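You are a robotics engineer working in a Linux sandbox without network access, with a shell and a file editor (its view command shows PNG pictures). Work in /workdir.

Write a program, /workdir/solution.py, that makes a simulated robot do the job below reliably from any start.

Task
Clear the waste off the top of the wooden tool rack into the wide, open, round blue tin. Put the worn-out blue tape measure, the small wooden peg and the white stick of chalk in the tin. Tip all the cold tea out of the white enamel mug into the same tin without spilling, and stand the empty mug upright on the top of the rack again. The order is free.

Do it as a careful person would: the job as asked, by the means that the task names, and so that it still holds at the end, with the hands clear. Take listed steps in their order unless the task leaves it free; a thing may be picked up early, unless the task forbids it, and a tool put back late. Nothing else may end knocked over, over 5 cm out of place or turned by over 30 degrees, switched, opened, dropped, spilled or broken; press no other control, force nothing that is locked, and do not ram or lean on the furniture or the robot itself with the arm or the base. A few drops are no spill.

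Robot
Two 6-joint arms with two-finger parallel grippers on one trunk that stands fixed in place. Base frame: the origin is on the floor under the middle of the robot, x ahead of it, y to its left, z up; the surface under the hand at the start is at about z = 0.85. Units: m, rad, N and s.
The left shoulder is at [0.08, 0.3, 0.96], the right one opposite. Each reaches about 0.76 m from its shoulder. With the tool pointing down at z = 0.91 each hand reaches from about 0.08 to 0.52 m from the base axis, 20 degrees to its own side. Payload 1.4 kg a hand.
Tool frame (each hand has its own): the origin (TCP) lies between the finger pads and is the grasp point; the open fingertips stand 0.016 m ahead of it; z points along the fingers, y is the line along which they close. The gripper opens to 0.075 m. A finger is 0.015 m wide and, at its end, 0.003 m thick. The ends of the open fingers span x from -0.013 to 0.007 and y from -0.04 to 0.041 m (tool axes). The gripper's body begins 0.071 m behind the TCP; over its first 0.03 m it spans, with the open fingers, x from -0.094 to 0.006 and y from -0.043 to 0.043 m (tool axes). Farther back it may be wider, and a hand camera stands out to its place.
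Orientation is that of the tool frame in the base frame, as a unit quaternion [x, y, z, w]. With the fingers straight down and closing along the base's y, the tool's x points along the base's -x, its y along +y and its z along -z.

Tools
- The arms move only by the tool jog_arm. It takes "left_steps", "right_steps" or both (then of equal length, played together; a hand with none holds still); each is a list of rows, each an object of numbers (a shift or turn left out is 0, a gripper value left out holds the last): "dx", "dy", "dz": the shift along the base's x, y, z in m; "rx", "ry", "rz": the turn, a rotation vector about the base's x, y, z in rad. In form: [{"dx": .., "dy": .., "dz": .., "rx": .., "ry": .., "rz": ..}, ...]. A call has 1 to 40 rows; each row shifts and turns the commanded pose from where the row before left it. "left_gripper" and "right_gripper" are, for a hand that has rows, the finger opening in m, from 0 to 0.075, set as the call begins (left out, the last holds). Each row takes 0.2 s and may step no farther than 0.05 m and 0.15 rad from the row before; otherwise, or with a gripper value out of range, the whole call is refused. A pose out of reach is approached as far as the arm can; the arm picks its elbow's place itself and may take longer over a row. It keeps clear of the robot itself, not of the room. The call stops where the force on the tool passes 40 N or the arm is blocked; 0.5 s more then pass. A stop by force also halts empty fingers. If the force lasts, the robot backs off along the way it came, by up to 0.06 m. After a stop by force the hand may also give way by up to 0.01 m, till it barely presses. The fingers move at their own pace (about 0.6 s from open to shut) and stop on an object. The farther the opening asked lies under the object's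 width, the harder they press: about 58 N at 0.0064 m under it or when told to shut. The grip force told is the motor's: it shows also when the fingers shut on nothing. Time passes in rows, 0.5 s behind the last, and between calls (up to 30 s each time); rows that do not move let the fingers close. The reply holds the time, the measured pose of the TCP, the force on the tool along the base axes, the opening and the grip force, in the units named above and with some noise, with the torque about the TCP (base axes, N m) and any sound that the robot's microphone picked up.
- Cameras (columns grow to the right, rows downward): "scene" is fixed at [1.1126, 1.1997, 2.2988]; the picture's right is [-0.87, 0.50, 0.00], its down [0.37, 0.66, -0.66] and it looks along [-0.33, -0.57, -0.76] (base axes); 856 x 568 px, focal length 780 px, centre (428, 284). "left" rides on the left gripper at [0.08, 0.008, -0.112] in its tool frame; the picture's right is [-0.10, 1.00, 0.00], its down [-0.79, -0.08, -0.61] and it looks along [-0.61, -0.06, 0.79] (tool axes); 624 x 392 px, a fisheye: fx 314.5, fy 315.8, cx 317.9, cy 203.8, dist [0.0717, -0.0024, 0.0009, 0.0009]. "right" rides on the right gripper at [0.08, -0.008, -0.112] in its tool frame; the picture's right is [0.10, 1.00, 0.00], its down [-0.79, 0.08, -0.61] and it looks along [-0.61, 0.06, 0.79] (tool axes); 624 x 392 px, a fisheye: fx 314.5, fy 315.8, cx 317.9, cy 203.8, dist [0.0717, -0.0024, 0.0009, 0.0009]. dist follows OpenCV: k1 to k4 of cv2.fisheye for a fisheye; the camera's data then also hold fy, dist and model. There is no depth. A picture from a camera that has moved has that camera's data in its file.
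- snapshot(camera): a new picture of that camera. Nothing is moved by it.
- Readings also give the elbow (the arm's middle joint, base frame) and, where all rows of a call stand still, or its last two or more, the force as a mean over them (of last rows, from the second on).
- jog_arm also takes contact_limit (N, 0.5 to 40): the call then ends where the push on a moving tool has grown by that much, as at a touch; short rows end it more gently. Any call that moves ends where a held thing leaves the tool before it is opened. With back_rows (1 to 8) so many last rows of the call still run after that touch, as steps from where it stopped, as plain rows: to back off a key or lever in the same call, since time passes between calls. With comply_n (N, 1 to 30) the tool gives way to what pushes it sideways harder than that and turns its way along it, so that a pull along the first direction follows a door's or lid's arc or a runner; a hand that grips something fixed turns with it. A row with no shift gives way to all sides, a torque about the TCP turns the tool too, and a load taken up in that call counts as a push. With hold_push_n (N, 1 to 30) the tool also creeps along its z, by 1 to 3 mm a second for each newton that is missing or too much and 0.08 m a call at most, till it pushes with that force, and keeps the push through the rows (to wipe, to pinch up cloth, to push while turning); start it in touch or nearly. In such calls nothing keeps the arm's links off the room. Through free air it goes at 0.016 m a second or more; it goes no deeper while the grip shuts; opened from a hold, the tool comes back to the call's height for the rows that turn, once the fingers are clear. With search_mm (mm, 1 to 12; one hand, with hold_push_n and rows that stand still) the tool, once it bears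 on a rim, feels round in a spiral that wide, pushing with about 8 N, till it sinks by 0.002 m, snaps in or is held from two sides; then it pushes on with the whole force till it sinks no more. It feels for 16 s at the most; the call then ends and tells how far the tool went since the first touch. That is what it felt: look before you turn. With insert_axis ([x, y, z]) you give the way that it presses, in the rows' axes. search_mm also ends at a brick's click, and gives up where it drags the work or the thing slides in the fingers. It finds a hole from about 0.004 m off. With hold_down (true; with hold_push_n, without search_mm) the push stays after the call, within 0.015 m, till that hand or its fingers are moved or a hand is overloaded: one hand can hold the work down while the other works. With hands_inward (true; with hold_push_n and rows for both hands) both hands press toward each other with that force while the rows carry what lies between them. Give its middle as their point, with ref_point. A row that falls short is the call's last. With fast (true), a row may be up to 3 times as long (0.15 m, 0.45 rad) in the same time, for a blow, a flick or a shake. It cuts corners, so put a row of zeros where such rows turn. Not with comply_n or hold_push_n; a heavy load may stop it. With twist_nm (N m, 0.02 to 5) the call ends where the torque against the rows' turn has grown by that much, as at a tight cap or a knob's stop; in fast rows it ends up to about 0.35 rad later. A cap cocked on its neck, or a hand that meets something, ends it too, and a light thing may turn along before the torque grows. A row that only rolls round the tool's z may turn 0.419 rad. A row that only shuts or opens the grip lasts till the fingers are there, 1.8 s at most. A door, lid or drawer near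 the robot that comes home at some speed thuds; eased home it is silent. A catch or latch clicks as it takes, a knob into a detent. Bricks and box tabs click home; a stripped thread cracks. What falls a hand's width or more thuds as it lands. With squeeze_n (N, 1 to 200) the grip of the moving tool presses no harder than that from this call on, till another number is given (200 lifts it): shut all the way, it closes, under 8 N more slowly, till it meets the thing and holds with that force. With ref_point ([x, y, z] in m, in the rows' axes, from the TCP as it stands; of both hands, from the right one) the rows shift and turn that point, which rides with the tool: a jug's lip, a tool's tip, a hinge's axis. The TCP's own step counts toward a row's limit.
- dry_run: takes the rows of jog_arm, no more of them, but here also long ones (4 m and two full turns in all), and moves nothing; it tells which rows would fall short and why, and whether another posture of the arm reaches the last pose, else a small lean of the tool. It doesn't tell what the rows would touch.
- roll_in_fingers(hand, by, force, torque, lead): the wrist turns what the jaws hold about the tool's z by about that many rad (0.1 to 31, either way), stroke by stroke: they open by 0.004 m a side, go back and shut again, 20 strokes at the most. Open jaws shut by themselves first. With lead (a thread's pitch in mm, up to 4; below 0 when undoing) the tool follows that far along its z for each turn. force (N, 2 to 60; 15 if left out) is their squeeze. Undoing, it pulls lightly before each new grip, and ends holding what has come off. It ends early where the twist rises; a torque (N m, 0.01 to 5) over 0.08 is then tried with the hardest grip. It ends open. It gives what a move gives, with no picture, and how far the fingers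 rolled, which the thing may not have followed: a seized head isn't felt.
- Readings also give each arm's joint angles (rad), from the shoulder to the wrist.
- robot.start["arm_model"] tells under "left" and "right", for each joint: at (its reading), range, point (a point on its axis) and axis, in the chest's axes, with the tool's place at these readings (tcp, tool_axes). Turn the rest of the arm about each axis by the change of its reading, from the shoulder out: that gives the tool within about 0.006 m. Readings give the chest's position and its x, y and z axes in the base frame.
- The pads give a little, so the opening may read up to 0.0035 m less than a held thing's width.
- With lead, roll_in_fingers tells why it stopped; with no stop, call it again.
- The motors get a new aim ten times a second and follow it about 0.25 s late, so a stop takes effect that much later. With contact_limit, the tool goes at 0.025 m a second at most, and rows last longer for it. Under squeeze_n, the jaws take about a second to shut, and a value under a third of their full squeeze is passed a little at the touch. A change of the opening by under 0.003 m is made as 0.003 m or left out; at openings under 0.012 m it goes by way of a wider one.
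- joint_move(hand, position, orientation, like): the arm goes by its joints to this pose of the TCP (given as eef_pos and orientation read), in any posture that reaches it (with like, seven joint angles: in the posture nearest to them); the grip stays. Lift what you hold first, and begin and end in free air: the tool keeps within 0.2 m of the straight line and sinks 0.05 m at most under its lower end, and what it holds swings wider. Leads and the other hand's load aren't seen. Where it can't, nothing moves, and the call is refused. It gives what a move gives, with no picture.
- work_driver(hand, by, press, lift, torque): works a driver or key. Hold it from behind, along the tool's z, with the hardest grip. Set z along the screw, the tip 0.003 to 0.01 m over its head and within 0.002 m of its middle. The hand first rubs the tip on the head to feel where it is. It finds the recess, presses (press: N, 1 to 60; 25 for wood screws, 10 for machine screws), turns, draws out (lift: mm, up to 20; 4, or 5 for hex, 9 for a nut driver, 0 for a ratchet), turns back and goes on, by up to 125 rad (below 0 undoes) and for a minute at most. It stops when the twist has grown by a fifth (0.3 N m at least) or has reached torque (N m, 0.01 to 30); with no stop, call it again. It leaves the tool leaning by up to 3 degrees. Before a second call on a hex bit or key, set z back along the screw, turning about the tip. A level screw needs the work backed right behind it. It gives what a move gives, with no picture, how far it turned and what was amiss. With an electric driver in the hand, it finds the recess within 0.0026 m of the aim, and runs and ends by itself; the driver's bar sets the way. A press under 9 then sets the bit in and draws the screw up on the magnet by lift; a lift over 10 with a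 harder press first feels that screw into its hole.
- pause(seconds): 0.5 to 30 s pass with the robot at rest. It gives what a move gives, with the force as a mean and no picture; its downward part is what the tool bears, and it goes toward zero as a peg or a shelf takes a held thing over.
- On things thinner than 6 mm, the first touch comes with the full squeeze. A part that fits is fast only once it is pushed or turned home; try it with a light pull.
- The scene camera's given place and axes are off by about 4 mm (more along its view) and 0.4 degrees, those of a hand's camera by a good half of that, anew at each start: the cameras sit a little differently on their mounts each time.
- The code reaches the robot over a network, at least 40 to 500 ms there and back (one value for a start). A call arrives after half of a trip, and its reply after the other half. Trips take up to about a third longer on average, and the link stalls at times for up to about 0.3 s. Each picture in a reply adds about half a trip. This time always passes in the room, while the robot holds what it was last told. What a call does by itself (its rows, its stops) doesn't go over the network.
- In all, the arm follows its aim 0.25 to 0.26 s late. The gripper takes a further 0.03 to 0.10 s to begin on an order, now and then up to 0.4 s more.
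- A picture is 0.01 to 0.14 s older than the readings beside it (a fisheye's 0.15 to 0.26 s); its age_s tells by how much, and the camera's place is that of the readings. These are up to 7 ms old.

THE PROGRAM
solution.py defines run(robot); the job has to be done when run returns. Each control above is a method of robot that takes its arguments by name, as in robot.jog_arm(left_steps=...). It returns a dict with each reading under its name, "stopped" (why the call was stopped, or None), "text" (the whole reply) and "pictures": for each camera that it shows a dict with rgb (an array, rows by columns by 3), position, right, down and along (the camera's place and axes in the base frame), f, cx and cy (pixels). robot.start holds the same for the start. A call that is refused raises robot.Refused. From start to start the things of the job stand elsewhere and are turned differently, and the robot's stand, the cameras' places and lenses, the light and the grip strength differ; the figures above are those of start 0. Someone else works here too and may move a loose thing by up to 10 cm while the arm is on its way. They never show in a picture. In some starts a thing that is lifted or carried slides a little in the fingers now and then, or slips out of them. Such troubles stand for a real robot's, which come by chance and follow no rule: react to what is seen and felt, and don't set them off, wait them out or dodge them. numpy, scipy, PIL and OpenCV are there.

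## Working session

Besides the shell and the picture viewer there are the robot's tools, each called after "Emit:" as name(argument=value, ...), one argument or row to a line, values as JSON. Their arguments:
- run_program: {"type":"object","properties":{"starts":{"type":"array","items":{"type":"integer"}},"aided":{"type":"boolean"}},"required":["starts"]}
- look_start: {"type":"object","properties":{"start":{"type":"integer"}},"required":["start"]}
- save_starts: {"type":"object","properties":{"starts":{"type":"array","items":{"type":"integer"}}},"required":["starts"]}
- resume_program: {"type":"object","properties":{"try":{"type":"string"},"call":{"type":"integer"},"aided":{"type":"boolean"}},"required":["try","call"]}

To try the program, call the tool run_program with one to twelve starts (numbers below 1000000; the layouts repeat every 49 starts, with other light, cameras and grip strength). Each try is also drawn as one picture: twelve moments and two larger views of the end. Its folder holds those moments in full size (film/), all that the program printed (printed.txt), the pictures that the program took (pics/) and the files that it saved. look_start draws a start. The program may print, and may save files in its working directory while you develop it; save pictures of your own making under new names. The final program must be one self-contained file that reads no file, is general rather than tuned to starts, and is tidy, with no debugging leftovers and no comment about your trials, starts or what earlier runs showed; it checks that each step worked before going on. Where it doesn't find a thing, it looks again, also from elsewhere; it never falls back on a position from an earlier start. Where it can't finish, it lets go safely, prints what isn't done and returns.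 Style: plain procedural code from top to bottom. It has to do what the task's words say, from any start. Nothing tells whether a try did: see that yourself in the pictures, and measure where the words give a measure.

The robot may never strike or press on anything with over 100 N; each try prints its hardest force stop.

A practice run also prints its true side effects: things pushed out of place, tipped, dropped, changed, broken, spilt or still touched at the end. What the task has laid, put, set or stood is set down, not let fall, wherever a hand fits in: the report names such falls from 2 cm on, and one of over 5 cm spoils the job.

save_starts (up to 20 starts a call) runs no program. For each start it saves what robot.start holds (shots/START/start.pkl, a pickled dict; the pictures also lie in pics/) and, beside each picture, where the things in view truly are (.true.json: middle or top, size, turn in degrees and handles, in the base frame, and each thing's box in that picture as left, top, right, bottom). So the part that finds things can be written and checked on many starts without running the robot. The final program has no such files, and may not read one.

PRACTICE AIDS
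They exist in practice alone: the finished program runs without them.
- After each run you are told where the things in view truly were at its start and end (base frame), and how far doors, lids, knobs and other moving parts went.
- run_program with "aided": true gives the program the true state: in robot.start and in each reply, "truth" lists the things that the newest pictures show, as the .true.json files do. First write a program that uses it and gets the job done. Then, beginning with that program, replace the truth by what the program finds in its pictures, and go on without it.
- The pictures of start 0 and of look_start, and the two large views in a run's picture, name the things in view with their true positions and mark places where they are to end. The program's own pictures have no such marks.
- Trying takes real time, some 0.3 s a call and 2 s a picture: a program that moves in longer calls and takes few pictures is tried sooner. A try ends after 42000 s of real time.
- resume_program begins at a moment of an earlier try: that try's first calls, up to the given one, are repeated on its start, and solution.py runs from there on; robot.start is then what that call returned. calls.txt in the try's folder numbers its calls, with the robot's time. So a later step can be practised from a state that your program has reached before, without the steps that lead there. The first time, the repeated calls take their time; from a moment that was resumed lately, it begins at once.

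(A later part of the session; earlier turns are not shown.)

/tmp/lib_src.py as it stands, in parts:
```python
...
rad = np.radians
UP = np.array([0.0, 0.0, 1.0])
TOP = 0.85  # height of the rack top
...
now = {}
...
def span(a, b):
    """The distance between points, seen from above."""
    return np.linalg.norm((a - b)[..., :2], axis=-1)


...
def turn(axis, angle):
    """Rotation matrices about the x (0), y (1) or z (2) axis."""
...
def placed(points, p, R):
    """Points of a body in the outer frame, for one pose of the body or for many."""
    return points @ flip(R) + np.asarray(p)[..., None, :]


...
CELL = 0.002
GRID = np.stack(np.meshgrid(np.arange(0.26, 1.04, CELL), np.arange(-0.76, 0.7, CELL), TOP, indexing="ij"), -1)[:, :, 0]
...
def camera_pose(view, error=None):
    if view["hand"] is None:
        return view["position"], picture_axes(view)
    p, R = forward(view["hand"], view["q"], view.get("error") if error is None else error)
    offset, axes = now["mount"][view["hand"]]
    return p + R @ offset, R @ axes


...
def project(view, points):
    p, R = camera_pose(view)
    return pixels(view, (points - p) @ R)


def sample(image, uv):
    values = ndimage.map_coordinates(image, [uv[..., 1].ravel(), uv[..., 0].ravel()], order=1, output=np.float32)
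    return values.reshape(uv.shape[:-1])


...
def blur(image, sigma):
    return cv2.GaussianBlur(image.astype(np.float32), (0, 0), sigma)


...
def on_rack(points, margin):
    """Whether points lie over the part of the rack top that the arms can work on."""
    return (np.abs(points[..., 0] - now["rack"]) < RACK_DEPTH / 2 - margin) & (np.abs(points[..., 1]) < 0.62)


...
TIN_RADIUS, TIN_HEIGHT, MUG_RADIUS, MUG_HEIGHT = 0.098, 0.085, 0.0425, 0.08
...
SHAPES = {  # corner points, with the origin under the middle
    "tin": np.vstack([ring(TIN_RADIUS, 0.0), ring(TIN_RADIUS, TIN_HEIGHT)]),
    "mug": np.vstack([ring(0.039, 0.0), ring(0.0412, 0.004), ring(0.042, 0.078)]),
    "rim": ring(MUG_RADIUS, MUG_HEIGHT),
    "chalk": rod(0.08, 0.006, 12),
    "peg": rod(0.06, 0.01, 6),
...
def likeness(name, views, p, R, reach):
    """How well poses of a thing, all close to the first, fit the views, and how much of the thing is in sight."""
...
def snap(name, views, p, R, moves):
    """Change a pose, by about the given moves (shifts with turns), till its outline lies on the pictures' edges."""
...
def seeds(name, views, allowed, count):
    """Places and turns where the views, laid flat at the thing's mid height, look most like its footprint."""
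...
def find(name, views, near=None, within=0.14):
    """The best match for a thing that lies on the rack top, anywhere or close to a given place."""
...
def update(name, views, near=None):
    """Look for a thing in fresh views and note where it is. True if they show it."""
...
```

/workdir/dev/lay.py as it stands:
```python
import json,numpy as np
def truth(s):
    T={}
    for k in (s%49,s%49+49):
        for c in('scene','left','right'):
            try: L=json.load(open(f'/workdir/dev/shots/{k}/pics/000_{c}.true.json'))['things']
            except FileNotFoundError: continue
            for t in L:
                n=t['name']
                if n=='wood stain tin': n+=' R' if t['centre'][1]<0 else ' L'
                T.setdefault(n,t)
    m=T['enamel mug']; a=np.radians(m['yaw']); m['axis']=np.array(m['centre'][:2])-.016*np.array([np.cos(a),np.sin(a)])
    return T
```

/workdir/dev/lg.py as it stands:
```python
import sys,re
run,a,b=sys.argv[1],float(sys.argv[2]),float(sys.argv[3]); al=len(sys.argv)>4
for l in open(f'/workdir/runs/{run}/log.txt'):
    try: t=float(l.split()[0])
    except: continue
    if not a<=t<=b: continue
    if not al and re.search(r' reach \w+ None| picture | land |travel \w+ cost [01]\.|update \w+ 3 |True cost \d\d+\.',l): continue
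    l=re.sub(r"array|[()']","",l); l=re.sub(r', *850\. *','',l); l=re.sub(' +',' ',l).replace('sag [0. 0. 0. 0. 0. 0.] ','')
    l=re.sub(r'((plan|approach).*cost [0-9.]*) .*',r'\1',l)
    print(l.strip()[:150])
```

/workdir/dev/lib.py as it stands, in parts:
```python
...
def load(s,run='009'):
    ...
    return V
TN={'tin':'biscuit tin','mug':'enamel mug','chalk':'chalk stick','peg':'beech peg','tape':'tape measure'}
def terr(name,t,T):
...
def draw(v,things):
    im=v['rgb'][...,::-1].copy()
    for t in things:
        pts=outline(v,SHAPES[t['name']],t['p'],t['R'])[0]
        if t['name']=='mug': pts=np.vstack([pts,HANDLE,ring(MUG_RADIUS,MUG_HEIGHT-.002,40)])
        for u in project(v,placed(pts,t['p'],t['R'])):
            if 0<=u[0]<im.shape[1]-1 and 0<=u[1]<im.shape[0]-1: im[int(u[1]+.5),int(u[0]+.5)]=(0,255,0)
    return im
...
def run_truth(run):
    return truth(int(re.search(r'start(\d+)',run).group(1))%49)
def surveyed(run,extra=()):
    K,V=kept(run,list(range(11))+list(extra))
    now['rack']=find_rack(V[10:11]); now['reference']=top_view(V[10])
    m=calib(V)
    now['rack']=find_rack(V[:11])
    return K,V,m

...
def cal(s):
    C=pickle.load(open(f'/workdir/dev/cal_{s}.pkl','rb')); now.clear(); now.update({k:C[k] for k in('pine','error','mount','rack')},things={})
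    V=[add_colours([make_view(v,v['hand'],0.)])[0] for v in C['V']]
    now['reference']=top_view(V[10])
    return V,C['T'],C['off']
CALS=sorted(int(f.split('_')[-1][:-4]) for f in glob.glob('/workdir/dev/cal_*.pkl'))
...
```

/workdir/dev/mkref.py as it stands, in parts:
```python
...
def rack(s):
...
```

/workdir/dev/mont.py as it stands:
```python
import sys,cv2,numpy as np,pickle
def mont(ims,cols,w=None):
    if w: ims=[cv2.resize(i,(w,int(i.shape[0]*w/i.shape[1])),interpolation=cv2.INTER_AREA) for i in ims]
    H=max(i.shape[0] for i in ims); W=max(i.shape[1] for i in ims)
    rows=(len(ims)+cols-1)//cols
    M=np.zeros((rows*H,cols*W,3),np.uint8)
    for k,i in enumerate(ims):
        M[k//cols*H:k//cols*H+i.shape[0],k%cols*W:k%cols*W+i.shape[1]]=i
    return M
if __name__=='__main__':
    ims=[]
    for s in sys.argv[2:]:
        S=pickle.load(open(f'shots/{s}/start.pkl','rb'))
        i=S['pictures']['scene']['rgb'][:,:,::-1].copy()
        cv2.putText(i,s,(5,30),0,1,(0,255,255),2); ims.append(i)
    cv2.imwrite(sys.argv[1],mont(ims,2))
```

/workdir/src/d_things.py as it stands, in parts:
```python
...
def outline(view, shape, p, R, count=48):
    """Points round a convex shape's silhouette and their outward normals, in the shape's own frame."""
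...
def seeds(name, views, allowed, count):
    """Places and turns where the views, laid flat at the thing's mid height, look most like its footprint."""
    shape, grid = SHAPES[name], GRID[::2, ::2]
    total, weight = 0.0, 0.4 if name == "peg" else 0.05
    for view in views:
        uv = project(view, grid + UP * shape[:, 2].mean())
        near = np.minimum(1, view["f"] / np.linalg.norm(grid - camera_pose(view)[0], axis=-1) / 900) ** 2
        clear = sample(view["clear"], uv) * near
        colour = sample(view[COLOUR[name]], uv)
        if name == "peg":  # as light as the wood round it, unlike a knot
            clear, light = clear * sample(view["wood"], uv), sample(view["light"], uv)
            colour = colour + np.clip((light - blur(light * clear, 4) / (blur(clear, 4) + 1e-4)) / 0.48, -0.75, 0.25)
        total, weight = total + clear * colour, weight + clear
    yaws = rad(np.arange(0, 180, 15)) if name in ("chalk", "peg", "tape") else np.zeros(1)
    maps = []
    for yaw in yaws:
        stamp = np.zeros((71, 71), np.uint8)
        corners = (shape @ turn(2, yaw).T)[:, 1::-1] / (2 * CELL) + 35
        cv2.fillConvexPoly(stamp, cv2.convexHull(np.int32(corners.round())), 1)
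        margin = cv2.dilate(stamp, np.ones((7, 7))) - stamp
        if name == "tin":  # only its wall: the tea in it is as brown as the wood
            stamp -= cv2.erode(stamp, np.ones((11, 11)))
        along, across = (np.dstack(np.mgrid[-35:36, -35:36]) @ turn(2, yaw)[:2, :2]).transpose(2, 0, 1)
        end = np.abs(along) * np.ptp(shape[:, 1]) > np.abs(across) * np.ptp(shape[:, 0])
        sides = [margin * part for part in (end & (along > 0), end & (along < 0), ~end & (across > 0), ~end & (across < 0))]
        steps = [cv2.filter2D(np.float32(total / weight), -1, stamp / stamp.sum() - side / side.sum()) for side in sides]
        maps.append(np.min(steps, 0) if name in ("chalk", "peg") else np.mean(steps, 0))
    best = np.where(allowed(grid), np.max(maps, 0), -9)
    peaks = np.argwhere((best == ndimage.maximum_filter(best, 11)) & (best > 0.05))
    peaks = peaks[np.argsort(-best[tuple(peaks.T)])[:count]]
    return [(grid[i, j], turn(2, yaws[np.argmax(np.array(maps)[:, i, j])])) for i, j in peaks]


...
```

View /workdir/runs/016_start160/film.png

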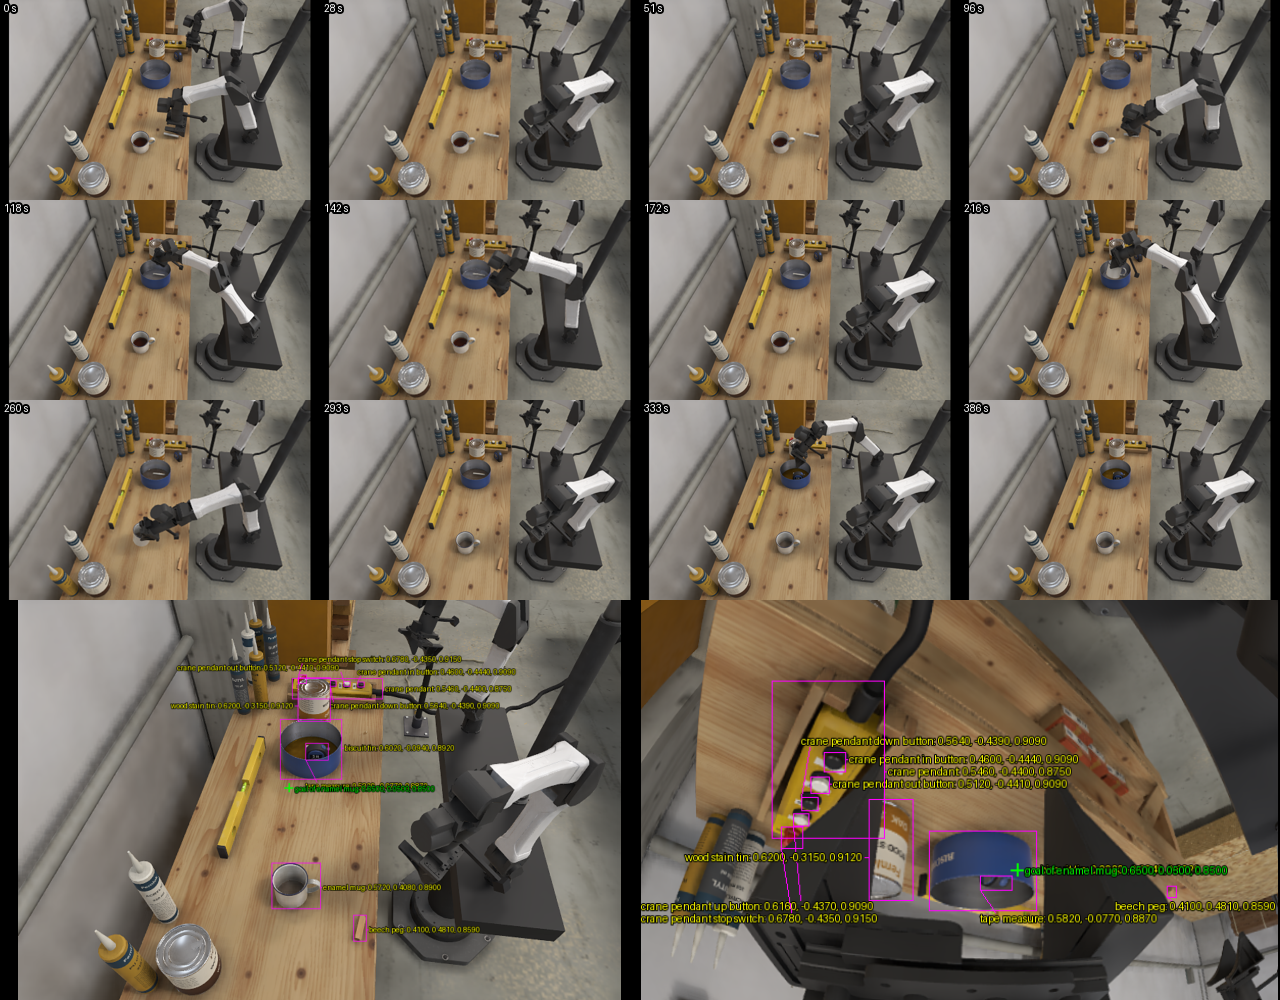

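```bash
cd /workdir/dev && cat > t50.py <<'E'
exec(open('lib.py').read())
run='016_start160'
K,V,m=surveyed(run)
T=run_truth(run)
V=V[:11]
print(m, now['rack'])
now['things']['tin']=find('tin',V)
def allowed(points): return on_rack(points,-0.01)&(points[...,0]<now['rack']+0.22)
for p,R in seeds('peg',V,allowed,20):
    t=snap('peg',V,p,R,np.diag([.006,.006,0,0,0,.25]))
    print(p*1e3,t['p']*1e3,'%.2f %.2f'%(t['score'],t['sight']))
t=snap('peg',V,np.array([.412,.481,.85]),turn(2,rad(81)),np.diag([.006,.006,0,0,0,.25]))
print(t)
ims=[]
for v in V:
    u=project(v,t['p'])
    s,si=likeness('peg',[v],t['p'][None],t['R'][None],.004)
    print(v['hand'],u,s,si)
    if si>0.02:
        x,y=int(u[0]),int(u[1])
        row=[]
        for im in (draw(v,[t]),np.uint8(np.dstack([v['wood']*255]*3)),np.uint8(np.dstack([(v['orange']+1)*75]*3))):
            im=np.pad(im,((60,60),(60,60),(0,0)))[y:y+120,x:x+120]
            row.append(cv2.resize(im,None,fx=2.5,fy=2.5,interpolation=cv2.INTER_NEAREST))
        ims.append(np.vstack(row))
cv2.imwrite('../pics/t50.png',np.hstack(ims))
E
python t50.py
```

```text
[np.float64(0.8291681954789987), np.float64(0.8099597411145556)] 0.6360000000000003
[732.  32. 850.] [738.9  50.4 850. ] 0.17 2.94
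[380. 556. 850.] [374.2 553.2 850. ] 0.22 1.41
[380. 464. 850.] [378.8 473.5 850. ] 0.39 1.58
[ 632. -232.  850.] [ 630.7 -232.6  850. ] 0.10 3.80
[432. 284. 850.] [425.3 267.6 850. ] 0.25 3.31
[640. 212. 850.] [641.9 215.9 850. ] 0.24 3.71
[ 464. -588.  850.] [ 460.5 -580.   850. ] 0.06 0.98
[808. 388. 850.] [806.1 384.  850. ] 0.17 1.60
[452.  32. 850.] [459.3  27.  850. ] 0.18 4.87
[ 416. -408.  850.] [ 417.1 -405.1  850. ] 0.26 1.34
[ 396. -492.  850.] [ 398.2 -486.1  850. ] 0.18 1.26
[ 376. -372.  850.] [ 371.4 -376.8  850. ] 0.30 1.48
[852. -52. 850.] [856.9 -66.4 850. ] 0.06 2.48
[ 828. -420.  850.] [ 824.2 -408.9  850. ] 0.06 1.05
[648. 608. 850.] [658.4 595.2 850. ] 0.10 1.44
[ 820. -292.  850.] [ 827.9 -275.9  850. ] 0.15 2.20
[ 412. -464.  850.] [ 402.5 -464.   850. ] 0.17 1.30
[ 628. -584.  850.] [ 624.8 -581.4  850. ] 0.07 1.27
[816. 456. 850.] [811.1 457.5 850. ] 0.11 1.05
[844.  24. 850.] [843.2  -1.  850. ] 0.01 2.62
{'name': 'peg', 'p': array([0.4, 0.5, 0.8]), 'R': array([[ 0.2, -1. ,  0. ],
       [ 1. ,  0.2,  0. ],
       [ 0. ,  0. ,  1. ]]), 'score': np.float64(0.5181902805593154), 'sight': np.float64(1.4905747560445306)}
left [402.7 131.8] [0.5] 0.8691302137895246
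left [ 676.5 -182.8] [0.] 0.0
left [681.9 239.9] [0.] 0.0
left [ 572.1 -101.3] [0.] 0.0
left [  55.  -179.3] [0.] 0.0
right [785.8 116.8] [0.] 0.0
right [447.6 267.3] [0.2] 0.23484250085012223
right [ 586.4 -275.5] [0.] 0.0
right [680.4 170.7] [0.] 0.0
right [460.8 394.7] [0.] 0.0
None [483.6 466.8] [0.4] 0.3866020414048838
```

View /workdir/pics/t50.png

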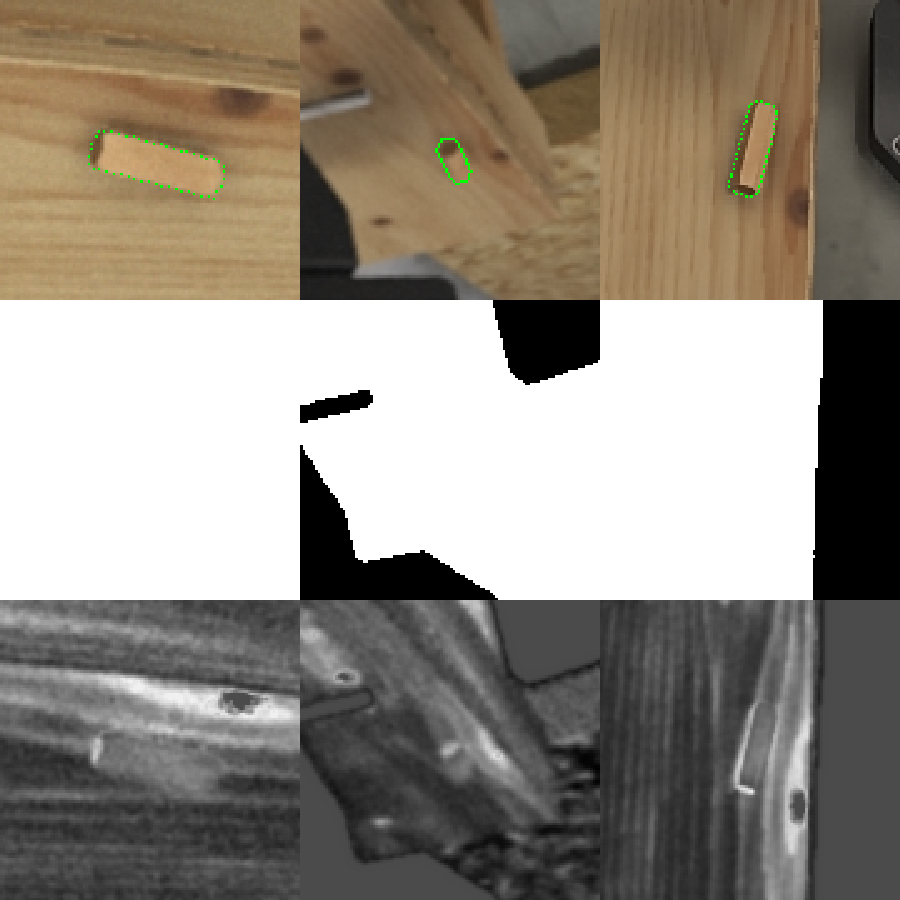

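```bash
cd /workdir && ls runs/*/kept.pkl | wc -l; ls runs/*/kept.pkl | tr '\n' ' '; ls dev/cal_*; grep -l "cal_" dev/*.py; df -h /workdir | tail -1; cat dev/lay.py
```

```text
26
runs/010_start1/kept.pkl runs/011_start100/kept.pkl runs/011_start107/kept.pkl runs/011_start116/kept.pkl runs/011_start120/kept.pkl runs/011_start123/kept.pkl runs/011_start125/kept.pkl runs/011_start131/kept.pkl runs/011_start98/kept.pkl runs/012_start107/kept.pkl runs/012_start131/kept.pkl runs/013_start100/kept.pkl runs/013_start107/kept.pkl runs/013_start123/kept.pkl runs/013_start74/kept.pkl runs/013_start83/kept.pkl runs/013_start98/kept.pkl runs/015_start98/kept.pkl runs/016_start151/kept.pkl runs/016_start153/kept.pkl runs/016_start155/kept.pkl runs/016_start157/kept.pkl runs/016_start158/kept.pkl runs/016_start160/kept.pkl runs/016_start161/kept.pkl runs/016_start162/kept.pkl dev/cal_1.pkl
dev/cal_100.pkl
dev/cal_107.pkl
dev/cal_116.pkl
dev/cal_12.pkl
dev/cal_120.pkl
dev/cal_123.pkl
dev/cal_125.pkl
dev/cal_131.pkl
dev/cal_2.pkl
dev/cal_21.pkl
dev/cal_22.pkl
dev/cal_25.pkl
dev/cal_33.pkl
dev/cal_37.pkl
dev/cal_48.pkl
dev/cal_5.pkl
dev/cal_7.pkl
dev/cal_98.pkl
dev/lib.py
dev/t27.py
/dev/vda        252G  4.6G   77G   6% /
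import json,numpy as np
def truth(s):
    T={}
    for k in (s%49,s%49+49):
        for c in('scene','left','right'):
            try: L=json.load(open(f'/workdir/dev/shots/{k}/pics/000_{c}.true.json'))['things']
            except FileNotFoundError: continue
            for t in L:
                n=t['name']
                if n=='wood stain tin': n+=' R' if t['centre'][1]<0 else ' L'
                T.setdefault(n,t)
    m=T['enamel mug']; a=np.radians(m['yaw']); m['axis']=np.array(m['centre'][:2])-.016*np.array([np.cos(a),np.sin(a)])
    return T
```

```bash
cd /workdir/dev && cat t27.py; ls -la cal_1.pkl
```

```text
from lib import *
for run in sys.argv[1:]:
    if run.isdigit():
        L,V=load(int(run)); m=[calibrate(h,[v for v in V[:10] if v['hand']==h]) for h in HANDS]; now['rack']=find_rack(V); now['things']={}; T=truth(int(run))
    else: K,V,m=surveyed(run); T=run_truth(run)
    V=V[:11]; c=find('chalk',V); off=c['p'][:2]-T['chalk stick']['centre'][:2]
    pickle.dump(dict(V=[{k:v[k] for k in v if k in('rgb','position','right','down','along','f','fy','cx','cy','dist','hand','error','q')} for v in V],pine=now['pine'],error=now['error'],mount=now['mount'],rack=now['rack'],T=T,off=off),open(f'/workdir/dev/cal_{run.split("start")[-1]}.pkl','wb'))
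    print(run,np.round(m,2).tolist(),end='; ')
-rw-r--r-- 1 agent agent 8807367 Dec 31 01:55 cal_1.pkl
```

```bash
cd /workdir/dev && (python t27.py 016_start151 016_start153 016_start155 016_start157 013_start74 > /tmp/a.txt & python t27.py 016_start158 016_start160 016_start161 016_start162 013_start83; wait; cat /tmp/a.txt)
cat > t51.py <<'E'
# peg finder on all cached surveys
import sys
exec(open('lib.py').read())
part=int(sys.argv[1])
def allowed(points): return on_rack(points,-0.01)&(points[...,0]<now['rack']+0.22)&(span(points,now['things']['tin']['p'])>TIN_RADIUS)
for s in CALS[part::2]:
    V,T,off=cal(s)
    now['things']={'tin':dict(name='tin',p=np.r_[np.array(T['biscuit tin']['centre'][:2])+off,TOP],R=np.eye(3))}
    g=np.r_[np.array(T['beech peg']['centre'][:2])+off,TOP]
    t0=time.time()
    S=seeds('peg',V,allowed,24)
    F=[snap('peg',V,p,R,np.diag([.006,.006,0,0,0,.25])) for p,R in S]
    good=[i for i,t in enumerate(F) if span(t['p'],g)<.012]
    tr=snap('peg',V,g,turn(2,rad(T['beech peg']['yaw'])),np.diag([.006,.006,0,0,0,.25]))
    bad=max([t for t in F if span(t['p'],g)>.02],key=lambda t:t['score'])
    print(s,'rank',good[:1],'true %.2f'%tr['score'],'false %.2f'%bad['score'],((bad['p'][:2]-[now['rack'],0])*1e3).round(),'%.1fs'%(time.time()-t0),flush=True)
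E
(python t51.py 0 > /tmp/a.txt & python t51.py 1 > /tmp/b.txt; wait; cat /tmp/a.txt /tmp/b.txt)
```

```text
016_start158 [0.66, 0.76]; 016_start160 [0.84, 0.82]; 016_start161 [0.73, 0.81]; 016_start162 [0.78, 0.81]; 013_start83 [0.7, 0.75]; 016_start151 [0.67, 0.7]; 016_start153 [0.78, 0.78]; 016_start155 [0.79, 0.63]; 016_start157 [0.71, 0.79]; 013_start74 [0.66, 0.69]; 1 rank [0] true 0.58 false 0.30 [-273.  362.] 6.7s
5 rank [0] true 0.61 false 0.33 [-266.  347.] 6.3s
12 rank [0] true 0.69 false 0.30 [ -29. -592.] 6.7s
22 rank [0] true 0.49 false 0.28 [-219.   67.] 6.9s
33 rank [0] true 0.69 false 0.27 [-214.   67.] 6.7s
48 rank [0] true 0.74 false 0.34 [-268.  217.] 6.9s
83 rank [0] true 0.61 false 0.29 [-218.    6.] 6.7s
100 rank [0] true 0.63 false 0.29 [-267.  244.] 6.9s
116 rank [0] true 0.56 false 0.29 [-269.  357.] 6.9s
123 rank [0] true 0.67 false 0.30 [-269.  281.] 7.0s
131 rank [0] true 0.72 false 0.29 [-269.  319.] 6.8s
153 rank [0] true 0.74 false 0.36 [-268.  289.] 6.5s
157 rank [0] true 0.64 false 0.32 [-269.  324.] 6.7s
160 rank [] true 0.51 false 0.39 [-259.  471.] 6.7s
162 rank [0] true 0.70 false 0.30 [-263.  354.] 6.7s
2 rank [0] true 0.64 false 0.30 [-273.  252.] 7.3s
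7 rank [0] true 0.65 false 0.38 [-266.  276.] 6.4s
21 rank [0] true 0.66 false 0.31 [-263.  233.] 6.6s
25 rank [0] true 0.62 false 0.31 [-270.  285.] 6.8s
37 rank [0] true 0.61 false 0.32 [-267. -640.] 6.7s
74 rank [0] true 0.65 false 0.36 [-267.  282.] 6.7s
98 rank [3] true 0.54 false 0.28 [-225. -552.] 6.6s
107 rank [0] true 0.61 false 0.30 [-271.  282.] 7.3s
120 rank [0] true 0.55 false 0.33 [-266. -597.] 7.1s
125 rank [0] true 0.61 false 0.35 [-276.  365.] 7.0s
151 rank [0] true 0.58 false 0.35 [-269.  368.] 6.9s
155 rank [2] true 0.60 false 0.32 [-271.  348.] 6.9s
158 rank [0] true 0.79 false 0.28 [-219.   10.] 7.1s
161 rank [0] true 0.62 false 0.27 [-262.  349.] 6.5s
```

```bash
cd /workdir/dev && cat > t52.py <<'E'
import sys
exec(open('lib.py').read())
from mkref import rack
if sys.argv[1]=='lay':
    o=[]
    for s in range(49):
        T=truth(s); c=rack(s)[:2]+[.65,-.15]
        o.append([T[k]['centre'][0]-c[0] for k in TN.values()]+[T['beech peg']['centre'][1]-c[1]])
    o=np.array(o)*1e3; print(o.min(0),o.max(0)); print(np.sort(o[:,3])[:8]); sys.exit()
D={}
for s in CALS:
    V,T,off=cal(s)
    grid=GRID[::2,::2]; L=[]
    for view in V:
        uv=project(view,grid+UP*SHAPES['peg'][:,2].mean())
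        near=np.minimum(1,view['f']/np.linalg.norm(grid-camera_pose(view)[0],axis=-1)/900)**2
        L.append([np.float16(x) for x in (sample(view['clear'],uv)*near,sample(view['wood'],uv),sample(view['light'],uv),sample(view['orange'],uv))])
    D[s]=dict(L=L,g=np.array(T['beech peg']['centre'][:2])+off,tin=np.array(T['biscuit tin']['centre'][:2])+off,rack=now['rack'])
pickle.dump(D,open('/tmp/pegmaps.pkl','wb'))
E
python t52.py lay; python t52.py x
cat > t53.py <<'E'
exec(open('lib.py').read())
D=pickle.load(open('/tmp/pegmaps.pkl','rb'))
grid=GRID[::2,::2]; shape=SHAPES['peg']
def run(wo,wl,clip,mix,nms,mar=7,sig=4):
    out=[]
    for s,d in D.items():
        total,weight=0.,.4
        for clear,wood,light,orange in d['L']:
            clear,wood,light,orange=[np.float32(x) for x in (clear,wood,light,orange)]
            clear=clear*wood
            colour=wo*orange+wl*np.clip((light-blur(light*clear,sig)/(blur(clear,sig)+1e-4))/.48,*clip)
            total,weight=total+clear*colour,weight+clear
        maps=[]
        for yaw in rad(np.arange(0,180,15)):
            stamp=np.zeros((31,31),np.uint8)
            corners=(shape@turn(2,yaw).T)[:,1::-1]/(2*CELL)+15
            cv2.fillConvexPoly(stamp,cv2.convexHull(np.int32(corners.round())),1)
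            margin=cv2.dilate(stamp,np.ones((mar,mar)))-stamp
            along,across=(np.dstack(np.mgrid[-15:16,-15:16])@turn(2,yaw)[:2,:2]).transpose(2,0,1)
            end=np.abs(along)*np.ptp(shape[:,1])>np.abs(across)*np.ptp(shape[:,0])
            sides=[margin*part for part in (end&(along>0),end&(along<0),~end&(across>0),~end&(across<0))]
            steps=[cv2.filter2D(np.float32(total/weight),-1,stamp/stamp.sum()-side/side.sum()) for side in sides]
            maps.append(mix*np.min(steps,0)+(1-mix)*np.mean(steps,0))
        now['rack']=d['rack']
        ok=on_rack(grid,-.01)&(grid[...,0]<d['rack']+.22)&(span(grid[...,:2],d['tin'])>TIN_RADIUS)
        best=np.where(ok,np.max(maps,0),-9)
        pk=np.argwhere((best==ndimage.maximum_filter(best,nms))&(best>0.0))
        pk=pk[np.argsort(-best[tuple(pk.T)])][:60]
        dist=span(grid[tuple(pk.T)][:,:2],d['g'])
        r=np.flatnonzero(dist<.014)
        out.append(r[0] if len(r) else 99)
    return out
print(list(D))
for a in [(1,1,(-.75,.25),1,11),(1,1,(-.75,.25),1,7),(0,1,(-.75,.25),1,7),(0,1,(-.75,.25),.5,7),(0,1,(-.25,.25),1,7),(0,1,(-.25,.25),1,7,5),(.1,1,(-.75,.25),1,7),(.2,1,(-.75,.25),1,7),(.4,1,(-.75,.25),1,7),(.2,1,(-.4,.4),1,7,5),(.2,1,(-.4,.4),.5,7,5)]:
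    print(a,' '.join(map(str,run(*a))),flush=True)
E
python t53.py
```

```text
[-196.  -95. -248. -250. -245.  257.] [ -8. 101. -53. -40. -33. 568.]
[-250. -246. -242. -240. -240. -238. -230. -225.]
[1, 2, 5, 7, 12, 21, 22, 25, 33, 37, 48, 74, 83, 98, 100, 107, 116, 120, 123, 125, 131, 151, 153, 155, 157, 158, 160, 161, 162]
(1, 1, (-0.75, 0.25), 1, 11) 0 0 0 0 0 0 0 0 0 0 0 0 0 3 0 0 0 0 0 0 0 0 0 99 0 0 99 0 0
(1, 1, (-0.75, 0.25), 1, 7) 0 0 0 0 0 0 0 0 0 0 0 0 0 4 0 0 0 0 0 0 0 0 0 99 0 0 99 0 0
(0, 1, (-0.75, 0.25), 1, 7) 99 3 2 99 99 99 99 99 99 99 11 99 99 99 1 99 99 99 99 99 99 99 2 3 99 99 20 43 99
(0, 1, (-0.75, 0.25), 0.5, 7) 99 1 4 99 99 99 99 99 99 99 99 99 99 56 0 99 99 99 99 99 32 99 5 1 99 54 22 9 8
(0, 1, (-0.25, 0.25), 1, 7) 31 0 1 99 99 57 99 99 99 99 3 99 99 99 0 99 99 99 99 99 3 99 0 1 99 99 0 5 6
(0, 1, (-0.25, 0.25), 1, 7, 5) 4 0 1 99 3 20 99 99 4 8 99 99 1 99 0 99 99 32 99 33 0 99 0 0 99 32 0 1 2
(0.1, 1, (-0.75, 0.25), 1, 7) 99 1 1 99 1 25 99 99 5 2 1 99 99 13 0 99 99 10 99 99 2 99 0 1 49 3 3 2 2
(0.2, 1, (-0.75, 0.25), 1, 7) 4 0 0 99 0 1 2 5 0 0 0 6 1 6 0 2 1 0 4 0 0 1 0 1 0 1 3 0 0
(0.4, 1, (-0.75, 0.25), 1, 7) 1 0 0 0 0 0 0 0 0 0 0 0 99 99 0 0 1 0 0 0 0 0 0 99 0 0 11 0 0
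(0.2, 1, (-0.4, 0.4), 1, 7, 5) 0 0 0 0 0 0 0 1 0 0 0 0 0 1 0 0 0 0 0 0 0 0 0 0 0 0 0 0 0
(0.2, 1, (-0.4, 0.4), 0.5, 7, 5) 0 0 0 0 0 0 0 0 0 0 0 0 0 0 0 0 0 0 0 0 0 0 0 0 0 0 0 0 0
```

```bash
cd /workdir && python - <<'E'
import re
p='src/d_things.py'; s=open(p).read()
old=s[s.index('        if name == "peg":  # as light as the wood round it'):s.index('        total, weight = total + clear * colour')]
new='''        if name == "peg":  # lighter than its shadow on the wood round it, and only a little redder
            clear, light = clear * sample(view["wood"], uv), sample(view["light"], uv)
            colour = 0.4 * colour + np.clip(4 * (light - blur(light * clear, 4) / (blur(clear, 4) + 1e-4)), -0.8, 0.8)
'''
s=s.replace(old,new)
s=s.replace('margin = cv2.dilate(stamp, np.ones((7, 7))) - stamp','margin = cv2.dilate(stamp, np.ones((5, 5) if name == "peg" else (7, 7))) - stamp')
s=s.replace('maps.append(np.min(steps, 0) if name in ("chalk", "peg") else np.mean(steps, 0))','maps.append(np.mean(steps, 0) + np.min(steps, 0) * (name in ("chalk", "peg")))')
s=s.replace('ndimage.maximum_filter(best, 11)','ndimage.maximum_filter(best, 7 if name == "peg" else 11)')
open(p,'w').write(s)
E
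cd dev && cat > t54.py <<'E'
import sys
exec(open('lib.py').read())
part=int(sys.argv[1])
def allowed(points): return on_rack(points,-0.01)&(points[...,0]<now['rack']+0.22)&(span(points,now['things']['tin']['p'])>TIN_RADIUS)
OUT={}
for s in CALS[part::2]:
    V,T,off=cal(s)
    now['things']={'tin':dict(name='tin',p=np.r_[np.array(T['biscuit tin']['centre'][:2])+off,TOP],R=np.eye(3))}
    g=np.r_[np.array(T['beech peg']['centre'][:2])+off,TOP]
    S=seeds('peg',V,allowed,16)
    F=[snap('peg',V,p,R,np.diag([.006,.006,0,0,0,.25])) for p,R in S]
    good=[i for i,t in enumerate(F) if span(t['p'],g)<.012]
    tr=max([F[i] for i in good],key=lambda t:t['score'])
    bads=sorted([t for t in F if span(t['p'],g)>.02],key=lambda t:-t['score'])[:6]; bad=bads[0]
    c=np.r_[np.array(T['chalk stick']['centre'][:2])+off,TOP]
    ck=[i for i,(p,R) in enumerate(seeds('chalk',V,allowed,4)) if span(p,c)<.015]
    print(s,'rank',good[:1],'true %.2f'%tr['score'],'false %.2f'%bad['score'],((bad['p'][:2]-[now['rack'],0])*1e3).round(),'chalk',ck,flush=True)
    rows=[]
    for t in [tr]+bads:
        R_=[]
        for view in V:
            eye=camera_pose(view)[0]
            pts,nrm=outline(view,SHAPES['peg'],t['p'],t['R'])
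            pr=pts+np.array([-.004,-.002,.002,.004])[:,None,None]*nrm
            uv=project(view,placed(pr.reshape(-1,3),t['p'],t['R'])).reshape(4,-1,2)
            w=min(1.,view['f']/np.linalg.norm(t['p']-eye)/900)**2*sample(view['clear'],uv).min(0)/48
            if w.sum()<.02: continue
            R_.append(dict(w=w,pts=pts,nrm=nrm,o=sample(view['orange'],uv),l=sample(view['light'],uv),wood=sample(view['wood'],uv),hand=view['hand']))
        rows.append(R_)
    OUT[s]=rows
pickle.dump(OUT,open(f'/tmp/pegrows{part}.pkl','wb'))
E
(python t54.py 0 > /tmp/a.txt & python t54.py 1 > /tmp/b.txt; wait; cat /tmp/a.txt /tmp/b.txt)
```

```text
1 rank [0] true 0.58 false 0.30 [-265.  302.] chalk [0]
5 rank [0] true 0.62 false 0.33 [-266.  347.] chalk [0]
12 rank [0] true 0.69 false 0.28 [-231. -613.] chalk [0]
22 rank [0] true 0.49 false 0.29 [-269.  354.] chalk [0]
33 rank [0] true 0.68 false 0.26 [ -78. -598.] chalk [0]
48 rank [0] true 0.74 false 0.23 [-211.   29.] chalk [0]
83 rank [0] true 0.60 false 0.29 [-266.  336.] chalk [0]
100 rank [0] true 0.63 false 0.18 [-266.  294.] chalk [0]
116 rank [0] true 0.56 false 0.26 [-265.  292.] chalk [0]
123 rank [0] true 0.67 false 0.30 [-227. -611.] chalk [0]
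131 rank [0] true 0.72 false 0.29 [-267. -597.] chalk [0]
153 rank [0] true 0.74 false 0.37 [-263.  287.] chalk [0]
157 rank [0] true 0.64 false 0.31 [-262.  339.] chalk [0]
160 rank [0] true 0.51 false 0.26 [ -91. -395.] chalk [0]
162 rank [0] true 0.70 false 0.32 [-151. -587.] chalk [0]
2 rank [0] true 0.65 false 0.22 [-266.  291.] chalk [0]
7 rank [0] true 0.65 false 0.31 [-205. -592.] chalk [0]
21 rank [0] true 0.66 false 0.27 [-262. -359.] chalk [0]
25 rank [0] true 0.62 false 0.28 [-218.   85.] chalk [0]
37 rank [0] true 0.62 false 0.29 [-256.  244.] chalk [0]
74 rank [0] true 0.65 false 0.36 [-271. -594.] chalk [0]
98 rank [0] true 0.54 false 0.33 [-154. -527.] chalk [0]
107 rank [0] true 0.60 false 0.30 [-215.   88.] chalk [0]
120 rank [0] true 0.55 false 0.33 [-266. -597.] chalk [0]
125 rank [0] true 0.56 false 0.38 [-215. -520.] chalk [0]
151 rank [0] true 0.58 false 0.31 [-269.  340.] chalk [0]
155 rank [0] true 0.59 false 0.24 [-245.  298.] chalk [0]
158 rank [0] true 0.79 false 0.27 [-269.  218.] chalk [0]
161 rank [0] true 0.62 false 0.25 [-213. -617.] chalk [0]
```

```bash
cd /workdir/dev && cat > t55.py <<'E'
import pickle,numpy as np
D={}
for p in (0,1): D.update(pickle.load(open(f'/tmp/pegrows{p}.pkl','rb')))
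k=np.array([.5,.5,-.5,-.5])
def score(rows,wo,we,sc,dark,mix,flat=0):
    tot=np.zeros(4); ws=np.zeros(4)
    for r in rows:
        step=k@r['o']; edge=k@r['l']
        edge=np.tanh(np.maximum(edge,np.minimum(-edge-.12,dark)).clip(-.05)/sc)
        v=(wo*np.tanh(step)+we*edge)*r['wood'][[0,3]].min(0)
        x,y=r['nrm'][:,0],r['nrm'][:,1]
        side=np.where(abs(x)>.6,(x>0)*1,2+(y>0))
        tot+=np.bincount(side,v*r['w'],4); ws+=np.bincount(side,r['w'],4)
    mean=tot.sum()/(ws.sum()+.15)
    each=tot/(ws+.04)
    return (1-mix)*mean+mix*each.min()
for a in [(.6,.6,.12,.1,0),(.3,.9,.12,.1,0),(0,1.2,.12,.1,0),(.6,.6,.12,.1,.5),(.3,.9,.12,.1,.5),(.3,.9,.12,.1,.3),(.3,.9,.08,.1,.3),(.3,.9,.2,.1,.3),(.4,.8,.12,.1,.4),(.4,.8,.12,.2,.4),(.4,.8,.12,.0,.4)]:
    T=np.array([score(r[0],*a) for r in D.values()]); F=np.array([max(score(x,*a) for x in r[1:]) for r in D.values()])
    print(a,'true',np.sort(T)[:4].round(2),'med %.2f'%np.median(T),'false',np.sort(F)[::-1][:4].round(2),'med %.2f'%np.median(F),'min gap %.2f'%(T-F).min())
E
python t55.py
```

```text
(0.6, 0.6, 0.12, 0.1, 0) true [0.49 0.51 0.54 0.55] med 0.62 false [0.38 0.37 0.36 0.33] med 0.29 min gap 0.18
(0.3, 0.9, 0.12, 0.1, 0) true [0.44 0.49 0.5  0.53] med 0.63 false [0.43 0.41 0.4  0.4 ] med 0.34 min gap 0.07
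(0, 1.2, 0.12, 0.1, 0) true [0.39 0.42 0.46 0.46] med 0.63 false [0.54 0.51 0.48 0.46] med 0.40 min gap -0.05
(0.6, 0.6, 0.12, 0.1, 0.5) true [0.3  0.38 0.39 0.42] med 0.52 false [0.28 0.28 0.27 0.25] med 0.19 min gap 0.11
(0.3, 0.9, 0.12, 0.1, 0.5) true [0.34 0.36 0.36 0.37] med 0.54 false [0.3  0.3  0.29 0.28] med 0.21 min gap 0.06
(0.3, 0.9, 0.12, 0.1, 0.3) true [0.42 0.42 0.42 0.43] med 0.58 false [0.34 0.33 0.32 0.31] med 0.25 min gap 0.09
(0.3, 0.9, 0.08, 0.1, 0.3) true [0.45 0.46 0.46 0.48] med 0.62 false [0.41 0.38 0.38 0.36] med 0.29 min gap 0.05
(0.3, 0.9, 0.2, 0.1, 0.3) true [0.34 0.35 0.37 0.37] med 0.49 false [0.27 0.25 0.24 0.24] med 0.20 min gap 0.11
(0.4, 0.8, 0.12, 0.1, 0.4) true [0.39 0.4  0.42 0.43] med 0.54 false [0.3  0.29 0.28 0.28] med 0.22 min gap 0.14
(0.4, 0.8, 0.12, 0.2, 0.4) true [0.4  0.41 0.44 0.45] med 0.56 false [0.36 0.32 0.32 0.31] med 0.23 min gap 0.10
(0.4, 0.8, 0.12, 0.0, 0.4) true [0.31 0.32 0.34 0.35] med 0.44 false [0.26 0.24 0.22 0.2 ] med 0.15 min gap 0.11
```

```bash
cd /workdir && for r in 151 153 155 157 161 162; do echo "== $r"; python dev/lg.py 016_start$r 0 999 | grep -vE "local|glance|plan|tea |in hand|approach|grasp" | cut -c1-110; done
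```

```text
== 151
50 calibrated left 0.69 [-0. -0.2 -0.3 -0.4 1.5 -2.8] [-5.2 13.9 2.6]
50 calibrated right 0.71 [-0.6 0. -0.1 0.2 2.3 5.3] [ 1.5 7.9 -0.5]
50 update tin 11 tin, [ 489.7, -117.2], yaw 0 score 0.81/0.04 sight 4.86
50 update mug 11 mug, [545.5, 171.8], yaw -8 score 0.77/0.14 sight 4.54
50 update chalk 11 chalk, [428.3, 282.9], yaw 122 score 0.76/0.17 sight 3.47
50 update peg 11 peg, [555.5, 387.9], yaw -6 score 0.56/0.35 sight 1.89
50 update tape 11 tape, [ 495.7, -400.3], yaw 52 score 0.60/0.41 sight 1.97
81 update chalk 1 chalk, [428.1, 277.6], yaw 121 score 0.85/0.22 sight 1.00
115 ===== chalk True 115.0
125 update peg 1 peg, [552.4, 388.1], yaw -7 score 0.66/0.12 sight 1.00
160 ===== peg True 160.0
172 rim score 0.78 [-3. 2. 2.2] along -3.4
270 update mug 4 mug, [548.2, 174.4], yaw -32 score 1.00/0.00 sight 2.49
270 ===== mug True 270.4
280 update tape 1 tape, [ 491. , -396.3], yaw 47 score 0.55/0.33 sight 1.00
312 ===== tape True 312.4
321 cpu 87.46456149
== 153
49 calibrated left 0.78 [ 0.1 -0. -0. 0. 0.1 -0.2] [-4.6 6.6 4.5]
49 calibrated right 0.79 [ 0.3 -0.1 -0.1 0.3 -0.3 0.4] [-2.8 5.2 -0.1]
49 update tin 11 tin, [ 421.8, -111.3], yaw 0 score 0.80/0.07 sight 4.26
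49 update mug 11 mug, [587.4, 114.6], yaw -176 score 0.94/0.14 sight 4.23
49 update chalk 11 chalk, [360. , 234.7], yaw 58 score 0.88/0.24 sight 2.67
49 update peg 11 peg, [522.3, 306.7], yaw 128 score 0.74/0.36 sight 4.02
49 update tape 11 tape, [ 396.2, -413.7], yaw 71 score 0.51/0.43 sight 1.41
84 update chalk 1 chalk, [359.5, 234.3], yaw 58 score 0.87/0.00 sight 1.00
118 ===== chalk True 118.2
129 update peg 1 peg, [521.8, 307.9], yaw 128 score 0.83/0.19 sight 0.90
163 ===== peg True 163.0
175 rim score 0.77 [-3.4 1.6 1. ] along -3.9
196 again cost 18.5
204 again cost 16.7
214 again cost 16.1
297 update mug 4 mug, [561.3, 128.3], yaw 168 score 1.09/0.02 sight 2.53
297 ===== mug True 297.4
307 update tape 1 tape, [ 394. , -409.8], yaw 70 score 0.48/0.43 sight 1.00
341 ===== tape True 341.0
349 cpu 109.349254628
== 155
53 calibrated left 0.79 [ 0. -0.5 -0.5 -2.1 -0.9 2.9] [-13.8 -0.5 -1.5]
53 calibrated right 0.65 [ 0.6 -0.3 -0.8 -0.1 -1.4 -0.7] [-10.3 -0.4 -2. ]
53 update tin 11 tin, [618.1, -84.3], yaw 0 score 0.86/0.09 sight 4.25
53 update mug 11 mug, [659.3, 215.9], yaw 144 score 0.84/0.14 sight 3.53
53 update chalk 11 chalk, [505.2, 171.5], yaw 94 score 0.90/0.19 sight 4.97
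53 update peg 11 peg, [455.1, 316.4], yaw 127 score 0.61/0.34 sight 2.35
53 update tape 11 tape, [ 554.2, -276.8], yaw -171 score 0.61/0.23 sight 4.32
87 update chalk 1 chalk, [506.2, 170.5], yaw 93 score 0.84/0.32 sight 1.00
123 ===== chalk True 122.7
135 update peg 1 peg, [455.6, 318.4], yaw 124 score 0.57/0.45 sight 0.94
171 ===== peg True 170.8
182 rim score 0.70 [-1.3 0. 0.1] along -1.1
284 update mug 4 mug, [588. , 225.6], yaw 180 score 1.00/0.02 sight 2.63
284 ===== mug True 284.2
294 update tape 1 tape, [ 557.7, -275.7], yaw 7 score 0.70/0.30 sight 1.00
328 ===== tape True 328.2
336 cpu 87.318821939
== 157
52 calibrated left 0.72 [-0.1 -0.3 -0.9 -2.3 0.1 0.6] [-7.7 -1.2 -1.6]
52 calibrated right 0.80 [-0.4 -0. -0.2 -0.9 0.7 5. ] [ 3.5 0.6 -0.7]
52 update tin 11 tin, [616.4, -92. ], yaw 0 score 0.82/0.08 sight 4.18
52 update mug 11 mug, [706.6, 252.8], yaw 92 score 0.80/0.13 sight 2.87
52 update chalk 11 chalk, [554.2, 46.2], yaw 15 score 0.83/0.23 sight 5.52
52 update peg 11 peg, [551.9, 225.8], yaw 142 score 0.64/0.32 sight 4.52
52 update tape 11 tape, [ 455.2, -442.1], yaw 83 score 0.59/0.28 sight 1.66
88 update chalk 1 chalk, [554.2, 46.9], yaw 14 score 0.87/0.27 sight 1.00
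123 ===== chalk True 123.3
140 update peg 1 peg, [552.1, 226. ], yaw 141 score 0.70/0.28 sight 1.00
176 ===== peg True 176.4
189 rim score 0.78 [-3.4 -2.3 0.6] along -3.2
225 ===== mug False 224.6
239 rim score 0.87 [-1.9 1.2 0.3] along -0.6
344 update mug 4 mug, [452.8, 51.2], yaw 64 score 0.97/0.04 sight 2.83
344 ===== mug True 344.3
354 update tape 1 tape, [ 457. , -433.1], yaw 86 score 0.65/0.33 sight 0.75
386 ===== tape True 385.6
394 cpu 99.911910064
== 161
52 calibrated left 0.74 [-0.2 0.1 0.1 4.2 3. -1.3] [ 12.7 -15.6 -3.8]
52 calibrated right 0.82 [ 0. 0.2 0.3 -0.2 0.3 0.4] [-4.9 -6. 2.9]
52 update tin 11 tin, [529.3, -33.7], yaw 0 score 0.90/0.08 sight 4.65
52 update mug 11 mug, [719.1, 222. ], yaw -4 score 0.78/0.16 sight 2.95
52 update chalk 11 chalk, [592.1, 201.4], yaw 87 score 0.88/0.29 sight 4.42
52 update peg 11 peg, [528.8, 403.9], yaw 101 score 0.62/0.27 sight 2.06
52 update tape 11 tape, [ 451.1, -337. ], yaw -148 score 0.64/0.28 sight 2.79
87 update chalk 1 chalk, [592.3, 201.2], yaw 87 score 0.86/0.21 sight 1.00
104 ===== chalk False 103.7
154 calibrated left 0.67 [-0.3 0.4 0.8 3.1 3. -1.4] [ 9.6 -14.6 -0.2]
154 calibrated right 0.80 [-0.1 -0.2 -0.2 0.8 0.4 0.3] [-1.9 -5.1 -0.2]
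154 update tin 11 tin, [529.3, -34.1], yaw 0 score 0.89/0.10 sight 4.62
154 update mug 11 mug, [719.2, 221.9], yaw -4 score 0.75/0.17 sight 2.94
154 update chalk 11 chalk, [530.8, 203.9], yaw 76 score 0.89/0.17 sight 5.01
154 update peg 11 peg, [529.3, 403.9], yaw 99 score 0.63/0.27 sight 2.47
154 update tape 11 tape, [ 450.9, -336.5], yaw -146 score 0.64/0.27 sight 2.68
180 update chalk 1 chalk, [530.9, 201.8], yaw 76 score 0.87/0.00 sight 1.00
215 ===== chalk True 215.2
227 update peg 1 peg, [528.6, 400.7], yaw 100 score 0.69/0.21 sight 1.00
264 ===== peg True 264.0
275 rim score 0.66 [-9.4 3.5 0.6] along -9.7
371 update mug 4 mug, [577.5, 238.4], yaw 0 score 1.02/0.07 sight 2.87
371 ===== mug True 370.7
380 update tape 1 tape, [ 452.4, -334.1], yaw -149 score 0.63/0.32 sight 1.00
411 ===== tape True 411.1
419 cpu 112.453518213
== 162
52 calibrated left 0.77 [-0.2 -0.3 -0.2 -1. 2. -0.8] [-7.9 -4.4 0.3]
52 calibrated right 0.82 [-0. -0.1 -0.2 -0.3 0.7 1.3] [-5.4 -2.1 -1.9]
52 update tin 11 tin, [515. , -45.6], yaw 0 score 0.85/0.09 sight 4.98
52 update mug 11 mug, [624.1, 169.1], yaw 72 score 0.96/0.22 sight 3.90
52 update chalk 11 chalk, [425. , 115.9], yaw 12 score 0.91/0.25 sight 5.36
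52 update peg 11 peg, [565.4, 337.8], yaw 74 score 0.69/0.29 sight 3.12
52 update tape 11 tape, [ 589.5, -286.6], yaw 131 score 0.53/0.26 sight 3.86
85 update chalk 1 chalk, [425. , 115.9], yaw 12 score 0.87/0.09 sight 1.00
122 ===== chalk True 122.3
132 update peg 1 peg, [565.5, 337.4], yaw 74 score 0.86/0.21 sight 1.00
169 ===== peg True 168.9
182 rim score 0.73 [-1.5 1.5 0.4] along -2.2
283 update mug 4 mug, [574.6, 179.7], yaw 128 score 1.14/0.04 sight 2.91
283 ===== mug True 282.8
292 update tape 1 tape, [ 590.8, -288.5], yaw 130 score 0.62/0.32 sight 0.83
327 ===== tape True 326.9
335 cpu 89.170481628
```

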